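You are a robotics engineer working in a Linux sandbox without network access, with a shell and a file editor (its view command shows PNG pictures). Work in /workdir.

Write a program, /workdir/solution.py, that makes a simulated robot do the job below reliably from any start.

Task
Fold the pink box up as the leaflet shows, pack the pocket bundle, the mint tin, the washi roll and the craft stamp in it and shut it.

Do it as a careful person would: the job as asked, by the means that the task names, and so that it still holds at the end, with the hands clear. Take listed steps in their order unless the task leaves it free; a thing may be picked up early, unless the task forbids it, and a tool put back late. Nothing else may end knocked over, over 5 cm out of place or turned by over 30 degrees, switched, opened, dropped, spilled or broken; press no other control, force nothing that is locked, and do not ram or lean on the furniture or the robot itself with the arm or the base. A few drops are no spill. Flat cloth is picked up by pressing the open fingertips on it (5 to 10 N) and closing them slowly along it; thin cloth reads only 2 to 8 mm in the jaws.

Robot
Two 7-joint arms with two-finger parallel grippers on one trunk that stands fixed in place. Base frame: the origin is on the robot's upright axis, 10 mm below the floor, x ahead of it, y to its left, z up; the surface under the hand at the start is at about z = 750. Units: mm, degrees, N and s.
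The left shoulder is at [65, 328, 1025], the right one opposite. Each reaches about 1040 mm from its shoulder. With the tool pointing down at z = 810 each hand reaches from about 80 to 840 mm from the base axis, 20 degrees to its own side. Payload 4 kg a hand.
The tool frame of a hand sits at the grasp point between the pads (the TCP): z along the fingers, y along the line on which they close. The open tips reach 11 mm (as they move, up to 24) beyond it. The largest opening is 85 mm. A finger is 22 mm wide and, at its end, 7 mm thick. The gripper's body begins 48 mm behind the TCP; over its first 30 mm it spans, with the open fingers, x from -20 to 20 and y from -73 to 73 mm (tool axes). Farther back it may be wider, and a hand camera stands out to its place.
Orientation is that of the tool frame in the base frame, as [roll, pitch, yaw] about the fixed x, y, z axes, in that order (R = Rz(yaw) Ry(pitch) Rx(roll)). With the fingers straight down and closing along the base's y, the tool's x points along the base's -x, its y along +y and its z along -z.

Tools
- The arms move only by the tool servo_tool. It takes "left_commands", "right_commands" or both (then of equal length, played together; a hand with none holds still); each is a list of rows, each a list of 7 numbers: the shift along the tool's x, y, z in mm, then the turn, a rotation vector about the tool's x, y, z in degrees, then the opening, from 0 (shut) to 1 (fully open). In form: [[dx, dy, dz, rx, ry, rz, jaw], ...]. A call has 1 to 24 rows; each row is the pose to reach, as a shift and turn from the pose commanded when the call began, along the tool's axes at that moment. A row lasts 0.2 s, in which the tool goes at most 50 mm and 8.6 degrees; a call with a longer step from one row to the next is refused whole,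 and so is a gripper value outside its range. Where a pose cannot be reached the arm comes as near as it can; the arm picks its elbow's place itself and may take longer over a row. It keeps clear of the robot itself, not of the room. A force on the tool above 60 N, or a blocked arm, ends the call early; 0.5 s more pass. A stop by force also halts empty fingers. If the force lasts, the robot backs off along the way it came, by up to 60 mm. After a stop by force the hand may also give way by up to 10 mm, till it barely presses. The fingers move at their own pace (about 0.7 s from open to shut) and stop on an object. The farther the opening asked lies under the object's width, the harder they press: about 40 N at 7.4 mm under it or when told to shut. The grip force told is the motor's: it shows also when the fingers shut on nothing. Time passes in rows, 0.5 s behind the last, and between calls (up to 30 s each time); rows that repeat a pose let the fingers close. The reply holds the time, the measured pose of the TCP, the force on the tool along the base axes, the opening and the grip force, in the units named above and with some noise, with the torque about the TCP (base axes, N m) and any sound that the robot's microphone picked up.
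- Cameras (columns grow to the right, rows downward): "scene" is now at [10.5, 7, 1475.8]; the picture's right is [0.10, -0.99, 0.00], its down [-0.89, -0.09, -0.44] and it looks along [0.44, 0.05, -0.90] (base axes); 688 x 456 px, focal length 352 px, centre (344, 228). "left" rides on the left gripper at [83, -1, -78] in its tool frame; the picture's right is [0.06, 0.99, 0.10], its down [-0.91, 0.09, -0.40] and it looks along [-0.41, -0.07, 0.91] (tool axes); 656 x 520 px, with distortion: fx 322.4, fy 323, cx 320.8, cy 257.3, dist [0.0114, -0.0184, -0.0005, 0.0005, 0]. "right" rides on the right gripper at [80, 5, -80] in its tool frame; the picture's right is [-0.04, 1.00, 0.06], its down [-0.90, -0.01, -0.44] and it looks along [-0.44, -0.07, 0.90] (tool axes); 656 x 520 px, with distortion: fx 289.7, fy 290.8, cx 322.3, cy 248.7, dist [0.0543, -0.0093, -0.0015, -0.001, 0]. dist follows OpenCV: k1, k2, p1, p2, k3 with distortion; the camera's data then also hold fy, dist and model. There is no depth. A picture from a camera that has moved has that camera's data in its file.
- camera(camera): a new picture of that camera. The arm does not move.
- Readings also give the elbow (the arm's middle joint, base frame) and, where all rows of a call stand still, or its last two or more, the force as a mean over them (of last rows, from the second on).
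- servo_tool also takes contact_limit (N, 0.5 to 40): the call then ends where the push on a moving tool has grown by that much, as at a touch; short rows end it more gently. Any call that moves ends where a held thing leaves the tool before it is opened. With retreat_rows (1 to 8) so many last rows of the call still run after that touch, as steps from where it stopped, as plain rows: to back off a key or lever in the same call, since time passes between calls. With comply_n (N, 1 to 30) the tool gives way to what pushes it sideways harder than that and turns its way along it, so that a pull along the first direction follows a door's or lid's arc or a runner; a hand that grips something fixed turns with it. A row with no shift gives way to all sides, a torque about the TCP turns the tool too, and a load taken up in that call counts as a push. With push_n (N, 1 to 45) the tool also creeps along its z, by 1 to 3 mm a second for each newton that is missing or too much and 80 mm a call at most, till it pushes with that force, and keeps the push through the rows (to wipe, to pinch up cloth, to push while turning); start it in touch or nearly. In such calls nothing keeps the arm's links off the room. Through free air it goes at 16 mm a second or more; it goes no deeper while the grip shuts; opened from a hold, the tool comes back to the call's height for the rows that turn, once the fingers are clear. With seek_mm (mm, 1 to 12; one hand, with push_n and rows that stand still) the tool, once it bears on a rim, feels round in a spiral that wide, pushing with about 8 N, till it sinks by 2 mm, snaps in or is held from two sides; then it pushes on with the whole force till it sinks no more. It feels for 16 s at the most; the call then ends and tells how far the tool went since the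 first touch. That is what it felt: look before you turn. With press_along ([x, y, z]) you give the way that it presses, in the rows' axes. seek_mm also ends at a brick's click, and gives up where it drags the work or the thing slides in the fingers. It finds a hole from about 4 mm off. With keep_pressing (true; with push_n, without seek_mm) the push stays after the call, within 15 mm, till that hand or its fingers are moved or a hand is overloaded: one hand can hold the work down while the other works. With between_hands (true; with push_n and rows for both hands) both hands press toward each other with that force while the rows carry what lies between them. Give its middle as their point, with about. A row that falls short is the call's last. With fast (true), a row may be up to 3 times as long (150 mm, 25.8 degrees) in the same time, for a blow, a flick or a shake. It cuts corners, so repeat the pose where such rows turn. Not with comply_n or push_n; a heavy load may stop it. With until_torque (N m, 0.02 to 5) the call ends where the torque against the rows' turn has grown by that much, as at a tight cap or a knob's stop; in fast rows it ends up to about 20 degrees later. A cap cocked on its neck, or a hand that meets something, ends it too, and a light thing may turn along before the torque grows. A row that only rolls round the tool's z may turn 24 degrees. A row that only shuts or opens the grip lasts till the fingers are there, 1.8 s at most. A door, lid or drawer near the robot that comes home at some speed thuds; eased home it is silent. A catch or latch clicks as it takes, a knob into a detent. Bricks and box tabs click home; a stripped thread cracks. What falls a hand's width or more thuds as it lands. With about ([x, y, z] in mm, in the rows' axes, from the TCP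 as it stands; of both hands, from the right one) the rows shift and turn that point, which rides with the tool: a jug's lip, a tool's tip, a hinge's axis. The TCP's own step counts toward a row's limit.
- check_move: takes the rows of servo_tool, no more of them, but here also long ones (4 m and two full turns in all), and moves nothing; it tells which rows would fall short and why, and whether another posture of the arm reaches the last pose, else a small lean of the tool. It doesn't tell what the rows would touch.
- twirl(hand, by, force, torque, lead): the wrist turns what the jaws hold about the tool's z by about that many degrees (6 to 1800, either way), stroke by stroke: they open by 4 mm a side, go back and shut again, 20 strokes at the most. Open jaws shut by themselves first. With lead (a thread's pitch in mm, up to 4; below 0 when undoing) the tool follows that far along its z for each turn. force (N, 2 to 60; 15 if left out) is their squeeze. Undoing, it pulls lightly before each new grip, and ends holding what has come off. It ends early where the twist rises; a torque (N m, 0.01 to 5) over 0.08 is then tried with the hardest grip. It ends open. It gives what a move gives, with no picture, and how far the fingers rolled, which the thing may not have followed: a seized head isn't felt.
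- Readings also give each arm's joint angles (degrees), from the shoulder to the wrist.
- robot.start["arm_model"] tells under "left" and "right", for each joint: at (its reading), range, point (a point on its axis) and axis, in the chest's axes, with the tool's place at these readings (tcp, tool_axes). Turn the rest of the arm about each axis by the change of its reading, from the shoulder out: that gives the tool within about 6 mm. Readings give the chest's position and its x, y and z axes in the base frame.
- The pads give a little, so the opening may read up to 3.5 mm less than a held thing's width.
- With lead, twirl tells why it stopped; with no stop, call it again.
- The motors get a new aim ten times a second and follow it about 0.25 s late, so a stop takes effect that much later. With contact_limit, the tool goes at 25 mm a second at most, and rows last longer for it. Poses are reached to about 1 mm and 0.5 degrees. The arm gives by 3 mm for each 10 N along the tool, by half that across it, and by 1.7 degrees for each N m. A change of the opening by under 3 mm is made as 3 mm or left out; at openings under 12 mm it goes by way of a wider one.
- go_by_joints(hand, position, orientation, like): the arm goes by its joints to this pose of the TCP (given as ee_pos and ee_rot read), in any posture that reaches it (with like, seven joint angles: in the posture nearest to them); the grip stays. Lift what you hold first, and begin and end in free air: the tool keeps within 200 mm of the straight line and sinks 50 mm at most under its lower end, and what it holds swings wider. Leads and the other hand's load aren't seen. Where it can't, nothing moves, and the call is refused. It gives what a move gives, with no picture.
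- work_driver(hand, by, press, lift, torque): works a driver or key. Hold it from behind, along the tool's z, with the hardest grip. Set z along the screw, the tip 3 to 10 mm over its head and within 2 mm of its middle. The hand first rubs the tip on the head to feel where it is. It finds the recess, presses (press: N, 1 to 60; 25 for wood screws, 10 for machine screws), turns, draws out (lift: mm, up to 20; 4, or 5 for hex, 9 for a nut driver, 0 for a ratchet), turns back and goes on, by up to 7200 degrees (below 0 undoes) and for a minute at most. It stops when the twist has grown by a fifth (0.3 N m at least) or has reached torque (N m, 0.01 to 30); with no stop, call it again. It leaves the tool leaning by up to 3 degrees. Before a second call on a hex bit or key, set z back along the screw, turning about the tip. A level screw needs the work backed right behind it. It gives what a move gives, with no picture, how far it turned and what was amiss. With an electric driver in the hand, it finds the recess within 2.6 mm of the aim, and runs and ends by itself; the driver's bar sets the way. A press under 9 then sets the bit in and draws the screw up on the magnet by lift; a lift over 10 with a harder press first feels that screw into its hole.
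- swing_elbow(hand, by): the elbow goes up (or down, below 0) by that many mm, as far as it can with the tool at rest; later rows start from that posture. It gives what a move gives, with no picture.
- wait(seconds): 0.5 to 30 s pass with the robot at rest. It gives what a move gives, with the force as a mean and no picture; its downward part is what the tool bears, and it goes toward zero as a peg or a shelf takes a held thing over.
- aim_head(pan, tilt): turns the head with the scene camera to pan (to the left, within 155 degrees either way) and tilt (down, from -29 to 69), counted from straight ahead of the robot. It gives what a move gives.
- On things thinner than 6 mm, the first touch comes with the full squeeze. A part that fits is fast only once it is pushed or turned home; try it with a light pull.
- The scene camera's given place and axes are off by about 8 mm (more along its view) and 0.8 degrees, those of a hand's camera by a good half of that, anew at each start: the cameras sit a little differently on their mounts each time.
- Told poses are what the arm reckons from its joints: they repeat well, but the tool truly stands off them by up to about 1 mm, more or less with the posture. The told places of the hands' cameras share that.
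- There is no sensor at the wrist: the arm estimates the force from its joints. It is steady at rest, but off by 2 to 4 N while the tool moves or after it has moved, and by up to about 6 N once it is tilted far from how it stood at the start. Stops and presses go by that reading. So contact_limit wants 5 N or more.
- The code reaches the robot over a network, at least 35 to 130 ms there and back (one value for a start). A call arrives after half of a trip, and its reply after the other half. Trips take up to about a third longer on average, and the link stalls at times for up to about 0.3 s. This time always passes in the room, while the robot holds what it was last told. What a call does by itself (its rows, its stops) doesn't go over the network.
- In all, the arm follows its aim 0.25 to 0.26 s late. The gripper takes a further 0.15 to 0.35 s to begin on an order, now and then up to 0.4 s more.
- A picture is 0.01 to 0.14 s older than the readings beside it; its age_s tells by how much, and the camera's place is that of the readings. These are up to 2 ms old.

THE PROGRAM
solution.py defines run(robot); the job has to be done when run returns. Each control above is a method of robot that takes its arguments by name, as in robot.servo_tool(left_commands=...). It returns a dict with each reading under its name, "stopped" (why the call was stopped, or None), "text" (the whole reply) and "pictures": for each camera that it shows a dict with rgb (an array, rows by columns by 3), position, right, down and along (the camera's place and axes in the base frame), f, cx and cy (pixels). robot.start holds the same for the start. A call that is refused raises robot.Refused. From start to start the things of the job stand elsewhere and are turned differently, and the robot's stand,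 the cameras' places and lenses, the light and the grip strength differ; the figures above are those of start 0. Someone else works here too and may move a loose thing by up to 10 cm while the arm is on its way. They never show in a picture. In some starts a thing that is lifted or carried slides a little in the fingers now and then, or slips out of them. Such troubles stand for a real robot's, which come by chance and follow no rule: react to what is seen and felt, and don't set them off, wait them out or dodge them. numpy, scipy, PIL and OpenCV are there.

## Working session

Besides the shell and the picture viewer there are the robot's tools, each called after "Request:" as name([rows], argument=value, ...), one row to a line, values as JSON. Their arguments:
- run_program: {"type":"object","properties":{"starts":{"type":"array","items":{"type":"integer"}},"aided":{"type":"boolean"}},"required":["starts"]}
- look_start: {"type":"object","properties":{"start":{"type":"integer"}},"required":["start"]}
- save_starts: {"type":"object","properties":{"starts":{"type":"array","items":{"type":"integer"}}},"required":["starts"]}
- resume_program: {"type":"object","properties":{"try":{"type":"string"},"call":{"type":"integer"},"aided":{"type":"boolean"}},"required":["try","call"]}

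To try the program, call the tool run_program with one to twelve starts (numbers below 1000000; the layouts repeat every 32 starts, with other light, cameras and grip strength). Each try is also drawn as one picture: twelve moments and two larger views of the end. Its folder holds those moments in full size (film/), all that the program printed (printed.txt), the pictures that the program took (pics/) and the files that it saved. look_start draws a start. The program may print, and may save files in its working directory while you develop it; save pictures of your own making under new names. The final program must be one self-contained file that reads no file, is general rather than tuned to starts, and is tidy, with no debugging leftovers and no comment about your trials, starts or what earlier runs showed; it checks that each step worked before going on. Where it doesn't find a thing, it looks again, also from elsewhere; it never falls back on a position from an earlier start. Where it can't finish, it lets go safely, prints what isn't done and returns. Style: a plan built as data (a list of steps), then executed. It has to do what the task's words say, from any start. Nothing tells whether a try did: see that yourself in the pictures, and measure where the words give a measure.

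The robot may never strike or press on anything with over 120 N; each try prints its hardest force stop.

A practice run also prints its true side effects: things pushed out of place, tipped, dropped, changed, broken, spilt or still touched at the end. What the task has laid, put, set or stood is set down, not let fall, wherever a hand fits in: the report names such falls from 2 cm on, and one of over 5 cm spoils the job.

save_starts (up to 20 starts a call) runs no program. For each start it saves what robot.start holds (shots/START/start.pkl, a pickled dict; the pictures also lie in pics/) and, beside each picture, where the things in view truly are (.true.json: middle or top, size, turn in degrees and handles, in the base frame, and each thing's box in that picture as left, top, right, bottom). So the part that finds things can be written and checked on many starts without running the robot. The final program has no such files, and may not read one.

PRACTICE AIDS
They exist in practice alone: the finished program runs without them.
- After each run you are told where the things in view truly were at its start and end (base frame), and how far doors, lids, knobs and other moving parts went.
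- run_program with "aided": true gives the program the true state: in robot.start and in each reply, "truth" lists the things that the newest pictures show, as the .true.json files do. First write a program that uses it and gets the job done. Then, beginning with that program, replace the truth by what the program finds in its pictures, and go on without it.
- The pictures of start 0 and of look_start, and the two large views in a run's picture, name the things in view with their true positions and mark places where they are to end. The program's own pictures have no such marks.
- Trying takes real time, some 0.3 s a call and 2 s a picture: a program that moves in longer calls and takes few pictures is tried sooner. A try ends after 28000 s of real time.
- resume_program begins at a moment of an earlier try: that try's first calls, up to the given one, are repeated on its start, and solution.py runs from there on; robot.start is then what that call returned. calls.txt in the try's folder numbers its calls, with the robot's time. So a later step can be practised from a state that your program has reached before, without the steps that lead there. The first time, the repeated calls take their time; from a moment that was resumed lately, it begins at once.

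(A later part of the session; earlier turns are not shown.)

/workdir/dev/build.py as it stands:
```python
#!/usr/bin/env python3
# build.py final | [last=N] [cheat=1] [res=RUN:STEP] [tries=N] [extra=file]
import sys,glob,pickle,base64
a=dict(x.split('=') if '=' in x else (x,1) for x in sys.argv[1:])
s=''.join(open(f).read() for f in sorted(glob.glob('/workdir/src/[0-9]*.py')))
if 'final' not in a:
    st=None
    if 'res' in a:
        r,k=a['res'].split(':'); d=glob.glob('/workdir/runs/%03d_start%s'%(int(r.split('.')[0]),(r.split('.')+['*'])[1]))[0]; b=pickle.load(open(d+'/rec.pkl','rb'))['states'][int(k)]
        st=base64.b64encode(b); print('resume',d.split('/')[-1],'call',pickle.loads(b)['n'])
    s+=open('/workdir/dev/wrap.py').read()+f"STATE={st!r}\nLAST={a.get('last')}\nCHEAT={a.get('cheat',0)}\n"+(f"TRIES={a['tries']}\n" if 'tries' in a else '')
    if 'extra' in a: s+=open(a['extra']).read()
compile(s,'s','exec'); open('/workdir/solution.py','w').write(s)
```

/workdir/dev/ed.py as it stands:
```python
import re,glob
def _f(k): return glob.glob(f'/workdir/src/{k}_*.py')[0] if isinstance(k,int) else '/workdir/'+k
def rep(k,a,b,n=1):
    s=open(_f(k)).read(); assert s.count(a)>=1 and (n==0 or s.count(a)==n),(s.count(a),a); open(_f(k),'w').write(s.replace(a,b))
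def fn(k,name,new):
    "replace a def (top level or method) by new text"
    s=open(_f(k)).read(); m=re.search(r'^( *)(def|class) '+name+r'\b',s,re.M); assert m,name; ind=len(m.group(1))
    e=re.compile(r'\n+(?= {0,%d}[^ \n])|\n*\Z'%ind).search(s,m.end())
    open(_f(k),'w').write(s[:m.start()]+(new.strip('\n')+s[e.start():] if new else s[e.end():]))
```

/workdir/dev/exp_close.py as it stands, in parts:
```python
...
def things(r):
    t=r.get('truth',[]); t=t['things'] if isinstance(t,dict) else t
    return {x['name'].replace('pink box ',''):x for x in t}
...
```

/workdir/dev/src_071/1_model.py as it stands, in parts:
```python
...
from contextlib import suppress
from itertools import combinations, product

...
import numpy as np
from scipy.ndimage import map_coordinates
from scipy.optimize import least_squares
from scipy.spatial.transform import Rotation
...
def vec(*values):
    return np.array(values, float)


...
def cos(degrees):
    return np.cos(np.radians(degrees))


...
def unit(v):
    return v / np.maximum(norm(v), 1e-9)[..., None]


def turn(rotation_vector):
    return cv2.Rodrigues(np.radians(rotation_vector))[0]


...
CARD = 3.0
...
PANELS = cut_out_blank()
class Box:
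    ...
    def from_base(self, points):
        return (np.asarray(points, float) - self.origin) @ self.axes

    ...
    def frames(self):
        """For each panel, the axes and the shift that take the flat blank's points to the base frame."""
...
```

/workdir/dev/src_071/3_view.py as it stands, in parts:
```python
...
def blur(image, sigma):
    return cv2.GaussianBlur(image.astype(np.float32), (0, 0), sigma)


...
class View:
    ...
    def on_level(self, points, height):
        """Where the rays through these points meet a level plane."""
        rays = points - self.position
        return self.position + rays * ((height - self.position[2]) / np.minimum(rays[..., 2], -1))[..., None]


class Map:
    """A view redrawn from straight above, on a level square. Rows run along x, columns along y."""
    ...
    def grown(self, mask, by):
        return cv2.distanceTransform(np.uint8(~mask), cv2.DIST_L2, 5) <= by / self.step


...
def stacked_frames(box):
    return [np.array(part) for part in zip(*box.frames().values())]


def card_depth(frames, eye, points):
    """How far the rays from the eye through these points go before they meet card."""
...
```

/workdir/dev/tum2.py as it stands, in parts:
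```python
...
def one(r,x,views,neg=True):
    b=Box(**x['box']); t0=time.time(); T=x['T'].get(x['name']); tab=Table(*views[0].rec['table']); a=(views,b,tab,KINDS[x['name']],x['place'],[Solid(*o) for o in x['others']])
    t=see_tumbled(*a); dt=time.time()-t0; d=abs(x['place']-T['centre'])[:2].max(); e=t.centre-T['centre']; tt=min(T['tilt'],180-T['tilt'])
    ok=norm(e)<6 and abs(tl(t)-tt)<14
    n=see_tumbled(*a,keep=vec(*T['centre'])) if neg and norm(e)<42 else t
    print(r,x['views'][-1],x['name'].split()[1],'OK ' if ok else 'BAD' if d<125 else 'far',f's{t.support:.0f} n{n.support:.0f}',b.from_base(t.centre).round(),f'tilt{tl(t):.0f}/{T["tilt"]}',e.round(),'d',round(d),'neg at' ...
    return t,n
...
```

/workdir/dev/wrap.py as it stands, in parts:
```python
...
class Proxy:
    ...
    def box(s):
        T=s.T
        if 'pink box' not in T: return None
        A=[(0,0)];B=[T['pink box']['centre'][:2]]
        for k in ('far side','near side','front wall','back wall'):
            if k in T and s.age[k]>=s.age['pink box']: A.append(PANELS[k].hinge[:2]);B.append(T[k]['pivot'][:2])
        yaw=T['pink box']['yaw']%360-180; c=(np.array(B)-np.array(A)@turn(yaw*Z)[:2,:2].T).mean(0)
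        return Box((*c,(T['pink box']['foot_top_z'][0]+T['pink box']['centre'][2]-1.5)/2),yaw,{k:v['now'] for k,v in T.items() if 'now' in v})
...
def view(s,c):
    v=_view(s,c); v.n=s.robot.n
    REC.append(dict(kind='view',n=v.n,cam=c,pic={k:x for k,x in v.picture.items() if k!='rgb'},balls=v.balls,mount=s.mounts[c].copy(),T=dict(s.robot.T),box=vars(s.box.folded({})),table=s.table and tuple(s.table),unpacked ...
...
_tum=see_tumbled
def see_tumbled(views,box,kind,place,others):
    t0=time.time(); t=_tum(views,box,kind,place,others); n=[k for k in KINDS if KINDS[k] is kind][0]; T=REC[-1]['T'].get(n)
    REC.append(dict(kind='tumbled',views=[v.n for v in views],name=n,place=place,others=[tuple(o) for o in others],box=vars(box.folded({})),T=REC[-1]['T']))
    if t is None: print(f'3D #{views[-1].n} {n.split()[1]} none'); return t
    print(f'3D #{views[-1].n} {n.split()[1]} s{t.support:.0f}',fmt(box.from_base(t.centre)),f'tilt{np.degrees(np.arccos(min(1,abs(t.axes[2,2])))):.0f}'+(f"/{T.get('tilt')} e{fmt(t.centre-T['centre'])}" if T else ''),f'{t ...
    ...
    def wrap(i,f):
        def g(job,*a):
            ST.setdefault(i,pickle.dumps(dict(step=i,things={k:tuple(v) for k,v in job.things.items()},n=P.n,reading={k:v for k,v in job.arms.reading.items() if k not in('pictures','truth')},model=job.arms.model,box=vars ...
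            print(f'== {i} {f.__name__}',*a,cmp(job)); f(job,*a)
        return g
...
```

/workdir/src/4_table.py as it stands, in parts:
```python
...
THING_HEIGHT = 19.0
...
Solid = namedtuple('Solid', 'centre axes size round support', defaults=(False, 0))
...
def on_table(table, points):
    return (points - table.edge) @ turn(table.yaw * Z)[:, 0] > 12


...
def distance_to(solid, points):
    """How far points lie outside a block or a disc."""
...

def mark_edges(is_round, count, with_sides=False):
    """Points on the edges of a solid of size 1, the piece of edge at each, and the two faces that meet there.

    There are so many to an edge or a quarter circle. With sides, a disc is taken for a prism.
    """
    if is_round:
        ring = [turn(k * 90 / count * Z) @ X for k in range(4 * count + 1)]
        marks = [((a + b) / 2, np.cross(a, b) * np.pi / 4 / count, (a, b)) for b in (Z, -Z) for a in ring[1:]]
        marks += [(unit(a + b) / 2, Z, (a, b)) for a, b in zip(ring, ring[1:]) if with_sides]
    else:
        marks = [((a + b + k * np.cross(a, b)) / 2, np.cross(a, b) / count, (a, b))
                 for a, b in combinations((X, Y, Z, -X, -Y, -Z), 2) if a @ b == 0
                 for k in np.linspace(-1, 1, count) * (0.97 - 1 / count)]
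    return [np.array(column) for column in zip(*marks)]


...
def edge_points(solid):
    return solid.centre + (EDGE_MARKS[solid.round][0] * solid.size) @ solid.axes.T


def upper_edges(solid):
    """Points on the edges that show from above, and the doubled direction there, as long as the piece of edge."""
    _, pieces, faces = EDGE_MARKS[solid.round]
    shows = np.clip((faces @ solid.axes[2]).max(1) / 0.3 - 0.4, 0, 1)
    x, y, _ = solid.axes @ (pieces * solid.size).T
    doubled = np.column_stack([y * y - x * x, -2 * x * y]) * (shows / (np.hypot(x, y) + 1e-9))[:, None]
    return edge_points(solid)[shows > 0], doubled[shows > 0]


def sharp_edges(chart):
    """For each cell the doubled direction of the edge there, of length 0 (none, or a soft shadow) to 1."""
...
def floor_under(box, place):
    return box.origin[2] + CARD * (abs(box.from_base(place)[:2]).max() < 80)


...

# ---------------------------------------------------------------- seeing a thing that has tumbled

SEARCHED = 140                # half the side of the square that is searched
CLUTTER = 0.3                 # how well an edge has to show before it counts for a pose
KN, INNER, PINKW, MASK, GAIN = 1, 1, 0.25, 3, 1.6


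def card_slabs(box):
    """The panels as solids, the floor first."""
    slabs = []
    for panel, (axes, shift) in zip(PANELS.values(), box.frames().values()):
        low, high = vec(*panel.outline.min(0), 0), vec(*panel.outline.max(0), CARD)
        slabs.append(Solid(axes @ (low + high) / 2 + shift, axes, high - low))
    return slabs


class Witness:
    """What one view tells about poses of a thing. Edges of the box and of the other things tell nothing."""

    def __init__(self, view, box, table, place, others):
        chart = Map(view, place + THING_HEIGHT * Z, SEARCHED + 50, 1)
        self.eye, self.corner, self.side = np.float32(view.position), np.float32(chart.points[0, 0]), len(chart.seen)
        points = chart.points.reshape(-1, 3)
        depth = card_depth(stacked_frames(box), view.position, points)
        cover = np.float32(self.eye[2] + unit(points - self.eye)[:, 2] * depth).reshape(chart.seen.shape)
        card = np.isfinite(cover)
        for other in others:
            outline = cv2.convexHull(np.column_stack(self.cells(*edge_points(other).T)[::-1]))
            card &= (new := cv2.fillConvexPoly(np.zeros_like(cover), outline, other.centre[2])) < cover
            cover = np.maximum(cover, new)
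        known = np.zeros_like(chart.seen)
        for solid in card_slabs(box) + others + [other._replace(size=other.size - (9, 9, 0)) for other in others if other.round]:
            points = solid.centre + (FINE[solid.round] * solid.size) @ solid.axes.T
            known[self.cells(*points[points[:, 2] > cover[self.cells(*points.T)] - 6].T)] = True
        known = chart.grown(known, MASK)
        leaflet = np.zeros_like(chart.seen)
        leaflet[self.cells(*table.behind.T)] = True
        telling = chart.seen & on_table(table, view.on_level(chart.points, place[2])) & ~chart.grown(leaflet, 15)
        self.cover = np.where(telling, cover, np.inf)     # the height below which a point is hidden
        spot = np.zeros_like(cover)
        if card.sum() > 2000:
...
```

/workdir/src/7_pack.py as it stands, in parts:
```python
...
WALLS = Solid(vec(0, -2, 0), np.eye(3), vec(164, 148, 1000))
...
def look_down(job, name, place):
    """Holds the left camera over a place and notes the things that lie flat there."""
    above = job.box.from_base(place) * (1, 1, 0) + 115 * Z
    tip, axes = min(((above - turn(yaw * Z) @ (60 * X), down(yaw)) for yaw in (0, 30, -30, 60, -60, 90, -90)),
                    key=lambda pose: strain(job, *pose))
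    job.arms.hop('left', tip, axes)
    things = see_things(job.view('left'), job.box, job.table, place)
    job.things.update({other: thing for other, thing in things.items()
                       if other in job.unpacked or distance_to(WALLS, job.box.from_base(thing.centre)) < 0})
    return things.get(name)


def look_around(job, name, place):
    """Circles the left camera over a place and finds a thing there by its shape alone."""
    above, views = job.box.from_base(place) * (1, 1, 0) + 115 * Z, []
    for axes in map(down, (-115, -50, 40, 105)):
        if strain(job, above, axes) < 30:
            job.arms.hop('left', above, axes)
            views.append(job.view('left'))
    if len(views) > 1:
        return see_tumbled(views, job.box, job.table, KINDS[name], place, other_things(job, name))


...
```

```bash
cd /workdir && python3 - <<'E'
exec(open('/workdir/dev/ed.py').read())
s=open('src/4_table.py').read()
i=s.index('# ---------------------------------------------------------------- seeing a thing that has tumbled')
s=s[:i]+'''# ---------------------------------------------------------------- seeing a thing that has tumbled

SEARCHED = 140                # half the side of the square that is searched
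CLUTTER = 0.3                 # how well an edge has to show before it counts for a pose


def card_slabs(box):
    """The panels as solids."""
    slabs = []
    for panel, (axes, shift) in zip(PANELS.values(), box.frames().values()):
        low, high = vec(*panel.outline.min(0), 0), vec(*panel.outline.max(0), CARD)
        slabs.append(Solid(axes @ (low + high) / 2 + shift, axes, high - low))
    return slabs


class Witness:
    """What one view tells about poses of a thing: edges that nothing else explains, and card that isn't pink."""

    def __init__(self, view, box, table, place, others):
        chart = Map(view, place + THING_HEIGHT * Z, SEARCHED + 50, 1)
        self.eye, self.corner, self.side = np.float32(view.position), np.float32(chart.points[0, 0]), len(chart.seen)
        depth = card_depth(stacked_frames(box), view.position, chart.points.reshape(-1, 3))
        card = self.eye[2] + unit(chart.points - self.eye)[..., 2] * depth.reshape(chart.seen.shape)
        cover = card                  # the height below which a point is hidden
        for other in others:
            outline = cv2.convexHull(np.column_stack(self.cells(*edge_points(other).T)[::-1]))
            cover = np.maximum(cover, cv2.fillConvexPoly(np.zeros_like(cover), outline, other.centre[2]))
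        printed_rings = [other._replace(size=other.size - (9, 9, 0)) for other in others if other.round]
        known = np.vstack([edge_points(solid, 80) for solid in card_slabs(box) + others + printed_rings])
        unexplained = ~chart.grown(self.marked(known[known[:, 2] > cover[self.cells(*known.T)] - 6]), 3)
        bare_card = ~chart.grown(np.isinf(card) | (cover > card), 2)
        pink = np.median(chart.pink[bare_card]) if bare_card.sum() > 2000 else -np.inf
        off_colour = np.clip((pink - blur(chart.pink, 1.5) - 0.15) / 0.1, 0, 1) * bare_card
        self.layers = np.dstack([sharp_edges(chart) * unexplained[..., None], unexplained, off_colour])
        telling = (chart.seen & on_table(table, view.on_level(chart.points, place[2]))
                   & ~chart.grown(self.marked(table.behind), 15))
        self.cover = np.where(telling, cover, np.inf)
        self.evidence = self.layers

    def cells(self, x, y, z):
        scale = (self.corner[2] - self.eye[2]) / (z - self.eye[2])
        return tuple(np.int32(np.clip(eye - corner + 0.5 + (value - eye) * scale, 0, self.side - 1))
                     for value, eye, corner in zip((x, y), self.eye, self.corner))

    def marked(self, points):
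        mask = np.zeros((self.side, self.side), bool)
        mask[self.cells(*points.T)] = True
        return mask

    def soften(self, sigma):
        self.evidence = blur(self.layers, sigma)
        self.evidence[..., :2] *= np.hypot(1, sigma / 1.4)

    def support(self, wire_frame, centres, axes):
        """For each pose, about the length of the edges that should show and do, less some for those that don't."""
        marks, pieces, faces = wire_frame
        offsets, middles = axes.transpose(1, 0, 2) @ marks.T, centres.T[..., None]
        x, y, z = middles + offsets
        cells = self.cells(x, y, z)
        eye = np.einsum('ni,nij->nj', self.eye - centres, axes)
        first, second = (eye @ face.T > (marks * face).sum(1) for face in faces.transpose(1, 0, 2))
        sharp = faces.prod(1).sum(1) < 0.5
        shows = np.where(sharp, first | second, first ^ second) & (z > self.cover[cells] - 3)
        dx, dy, dz = axes.transpose(1, 0, 2) @ pieces.T
        dz /= z - self.eye[2]
        dx, dy = dx - (x - self.eye[0]) * dz, dy - (y - self.eye[1]) * dz
        length = np.sqrt(dx * dx + dy * dy + 1e-6)
        square, slanting, unexplained, _ = self.evidence[cells].transpose(2, 0, 1)
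        off_colour = self.evidence[..., 3][self.cells(*middles + 0.8 * offsets)]
        borne_out = (square * (dy * dy - dx * dx) - 2 * slanting * dx * dy) / length
        return ((borne_out + (off_colour / 4 - CLUTTER * unexplained) * length) * shows).sum(1)


def settled(thing, box):
    """A thing lies on a face unless it clearly leans, and on the floor unless it is well above it."""
    up = max((*thing.axes.T, *-thing.axes.T), key=lambda axis: axis[2])
    if up[2] > cos(13):
        thing = thing._replace(axes=Rotation.align_vectors([Z], [up])[0].as_matrix() @ thing.axes)
    above_floor = edge_points(thing)[:, 2].min() - floor_under(box, thing.centre)
    return thing._replace(centre=thing.centre - above_floor * Z) if above_floor < 7 else thing


def see_tumbled(views, box, table, kind, place, others):
    """The pose, any way up, in which a thing's edges agree with pictures from several sides, if there is one.

    Poses (centre, quaternion, scale) are drawn at random; ever fewer of the best climb on ever sharper edges.
    """
    place, chance, count = vec(*place[:2], box.origin[2]), np.random.default_rng(0), 200000
    witnesses = [Witness(view, box, table, place, others) for view in views]
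    marks, pieces, faces = mark_edges(kind.round, 6, as_prism=True)
    marks, pieces, faces = np.float32(marks * kind.size), np.float32(pieces * kind.size), np.float32(faces)

    def rate(poses):
        if len(poses) > 500:
            return np.concatenate([rate(half) for half in np.array_split(poses, 2)])
        centres = np.float32(poses[:, :3])
        axes = np.float32(Rotation.from_quat(poses[:, 3:7]).as_matrix() * poses[:, 7:, None])
        clash = np.maximum(0, place[2] - 2 - centres[:, 2] - (axes[:, 2] @ marks.T).min(1))
        clash += sum(np.maximum(0, 7 - distance_to(other, centres)) for other in others)
        return np.mean([witness.support((marks, pieces, faces), centres, axes) for witness in witnesses], 0) - 4 * clash

    angles = chance.uniform(-180, 180, (count, 3))
    angles = np.where(chance.random((count, 3)) < (0.5, 0.6, 0), angles // 90 * 90, angles)
    turns = Rotation.from_euler('xyz', angles, degrees=True)
    heights = np.clip(chance.uniform(-25, 30, count), 1, 22) - (turns.as_matrix()[:, 2] @ marks.T).min(1)
    shifts = np.column_stack([chance.uniform(-SEARCHED, SEARCHED, (count, 2)), heights])
    poses = np.column_stack([place + shifts, turns.as_quat(), np.ones(count)])
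    for kept, sigma, steps in ((count, 3, 0), (5000, 2.5, 14), (600, 1.5, 30), (80, 0.6, 80)):
        for witness in witnesses:
            witness.soften(sigma)
        poses = poses[:kept]
        ratings = rate(poses)
        for _ in range(steps):
            stride = chance.uniform(0.2, 1, (kept, 1)) * (0.5 + sigma) * vec(1, 1, 1, *[0.03] * 4, 0.015)
            trials = chance.normal(poses, stride)
            trials[:, 7] = np.clip(trials[:, 7], 0.92, 1.08)
            tried = rate(trials)
            poses, ratings = np.where((tried > ratings)[:, None], trials, poses), np.maximum(tried, ratings)
        poses = poses[np.argsort(-ratings)]
    if ratings.max() < 32:
        return None
    centre, quaternion, scale = np.split(poses[0], (3, 7))
    return settled(Solid(centre, Rotation.from_quat(quaternion).as_matrix(), kind.size * scale, kind.round), box)


'''
open('src/4_table.py','w').write(s)
a=s.index('def mark_edges'); b=s.index('def upper_edges')
s=s[:a]+'''@lru_cache(maxsize=None)
def mark_edges(is_round, count=24, as_prism=False):
    """Points on the edges of a solid of size 1, the piece of edge at each, and the two faces that meet there.

    The count is that on an edge or a quarter circle. As a prism, a disc also has edges across its rim.
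    """
    if is_round:
        ring = [turn(k * 90 / count * Z) @ X for k in range(4 * count + 1)]
        marks = [((a + b) / 2, np.cross(a, b) * np.pi / 4 / count, (a, b)) for b in (Z, -Z) for a in ring[1:]]
        marks += [(unit(a + b) / 2, Z, (a, b)) for a, b in zip(ring, ring[1:]) if as_prism]
    else:
        marks = [((a + b + k * np.cross(a, b)) / 2, np.cross(a, b) / count, (a, b))
                 for a, b in combinations((X, Y, Z, -X, -Y, -Z), 2) if a @ b == 0
                 for k in np.linspace(-1, 1, count) * (0.97 - 1 / count)]
    return [np.array(column) for column in zip(*marks)]


def edge_points(solid, count=24):
    return solid.centre + (mark_edges(solid.round, count)[0] * solid.size) @ solid.axes.T


'''+s[b:]
s=s.replace("EDGE_MARKS[solid.round]","mark_edges(solid.round)")
open('src/4_table.py','w').write(s)
rep(1,"from scipy.ndimage import map_coordinates\n","")
rep(1,"from itertools import","from functools import lru_cache\nfrom itertools import")
rep(7,"""    if len(views) > 1:
        return see_tumbled(""","""    if len(views) < 2:
        return None
    return see_tumbled(""")
rep(7,"""    job.things.update({other: thing for other, thing in things.items()
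                       if other in job.unpacked or distance_to(WALLS, job.box.from_base(thing.centre)) < 0})
""","""    for other, thing in things.items():
        if other in job.unpacked or thing.support > 0.55 and distance_to(WALLS, job.box.from_base(thing.centre)) < 0:
            job.things[other] = thing
""")
rep('dev/wrap.py',"def see_tumbled(views,box,kind,place,others):\n    t0=time.time(); t=_tum(views,box,kind,place,others)","def see_tumbled(views,box,table,kind,place,others):\n    t0=time.time(); t=_tum(views,box,table,kind,place,others)")
rep('dev/tum2.py',"t=see_tumbled(*a); dt","t=see_tumbled(*a) or Solid(b.origin+999,np.eye(3),1); dt")
E
grep -n "map_coordinates\|EDGE_MARKS" src/*.py; export OMP_NUM_THREADS=1 OPENBLAS_NUM_THREADS=1; for p in 0 1; do python3 dev/tum2.py 65 66 69 71 NEG=0 PART=$p > /tmp/t$p.txt 2>&1 & done; wait; cat /tmp/t0.txt /tmp/t1.txt | awk '{print $4, ($0 ~ /999/)}' | sort | uniq -c; sort /tmp/t0.txt /tmp/t1.txt | awk '$4=="BAD" || ($4!="OK" && $0 !~ /999/)' | cut -c1-110
```

```text
      2 BAD 0
      2 BAD 1
    111 OK 0
      1 far 0
     24 far 1
65.15 479 roll BAD s0 n0 [ 23. 124.  10.] tilt0/37 [  0.   0. -12.] d 1 neg at [ 23. 124.  10.] 4 8s
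65.15 500 roll far s0 n0 [18. 26. 24.] tilt90/90 [  0. -91.   2.] d 154 neg at [18. 26. 24.] 4 9s
69.16 517 stamp BAD s0 n0 [1079.  912.  999.] tilt0/71 [1001.  943.  953.] d 123 neg at [1079.  912.  999.] 4 
71.147 384 bundle BAD s0 n0 [-78. 184.   9.] tilt0/127 [  3.  18. -16.] d 1 neg at [-78. 184.   9.] 4 7s
71.147 483 stamp BAD s0 n0 [ 956. 1040.  999.] tilt0/90 [1019.  900.  984.] d 23 neg at [ 956. 1040.  999.] 4 
```

```bash
cd /workdir && python3 - <<'E'
exec(open('/workdir/dev/ed.py').read())
rep(4,"""    if ratings.max() < 32:
        return None
    centre, quaternion, scale = np.split(poses[0], (3, 7))
    return settled(Solid(centre, Rotation.from_quat(quaternion).as_matrix(), kind.size * scale, kind.round), box)
""","""    centre, quaternion, scale = np.split(poses[0], (3, 7))
    thing = Solid(centre, Rotation.from_quat(quaternion).as_matrix(), kind.size * scale, kind.round, ratings.max())
    return settled(thing, box) if thing.support > 32 else None
""")
E
cat dev/exp_drop.py; python3 dev/build.py extra=dev/exp_drop.py
```

```text
# dev only: let each thing fall somewhere along its carry
import random
_set=set_in_box; _dropped={}
def set_in_box(job,name,grip):
    if _dropped.get(name,0)>=DROPS: return _set(job,name,grip)
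    _dropped[name]=_dropped.get(name,0)+1
    rnd=random.Random(int(job.box.origin[0]*1000)+len(name)+SEED); A=job.arms; play=A.play
    def fake(rows,**o):
        del A.play; r=rows['left']; r=r+r[-1:]*4; P=[job.box.from_base(p) for p,a,g in r]
        O=[job.box.from_base(t.centre) for t in other_things(job,name)]
        hard=lambda p:35<p[1]<95 or any(norm((p-o)[:2])<40 for o in O)
        K=list(range(3,len(r)-4)); k=rnd.choices(K,[6 if hard(P[k+1]) else 1 for k in K])[0]
        r=r[:k]+[(p,a,grip.width+8) for p,a,g in r[k:k+2]]; r+=r[-1:]*3
        play({'left':r}); print(f'DROP {name} row {k} at',fmt(P[k+1]))
        play({'left':[(*r[-1][:2],grip.width-7)]*4}); raise Failed('dev drop')
    A.play=fake
    _set(job,name,grip)
_seek=seek
def seek(job,name):
    try: return _seek(job,name)
    finally:
        t=job.robot.T.get(name)
        if t: print('TRUE',name,fmt(job.box.from_base(t['centre'])),'yaw',round(t['yaw']-job.box.yaw),'tilt',t.get('tilt'))
_pack=pack
def pack2(job,name):
    for _ in range(DROPS+2):
        try: return _pack(job,name)
        except (Failed,job.robot.Refused) as e:
            if 'dev drop' not in str(e): print('pack',name,e)
            job.let_go()
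            if "isn't" in str(e): break
    print('GAVE UP',name)
PLAN[:]=[(t,pack2 if f is _pack else f,*a) for t,f,*a in PLAN]
DROPS=1; SEED=0
```

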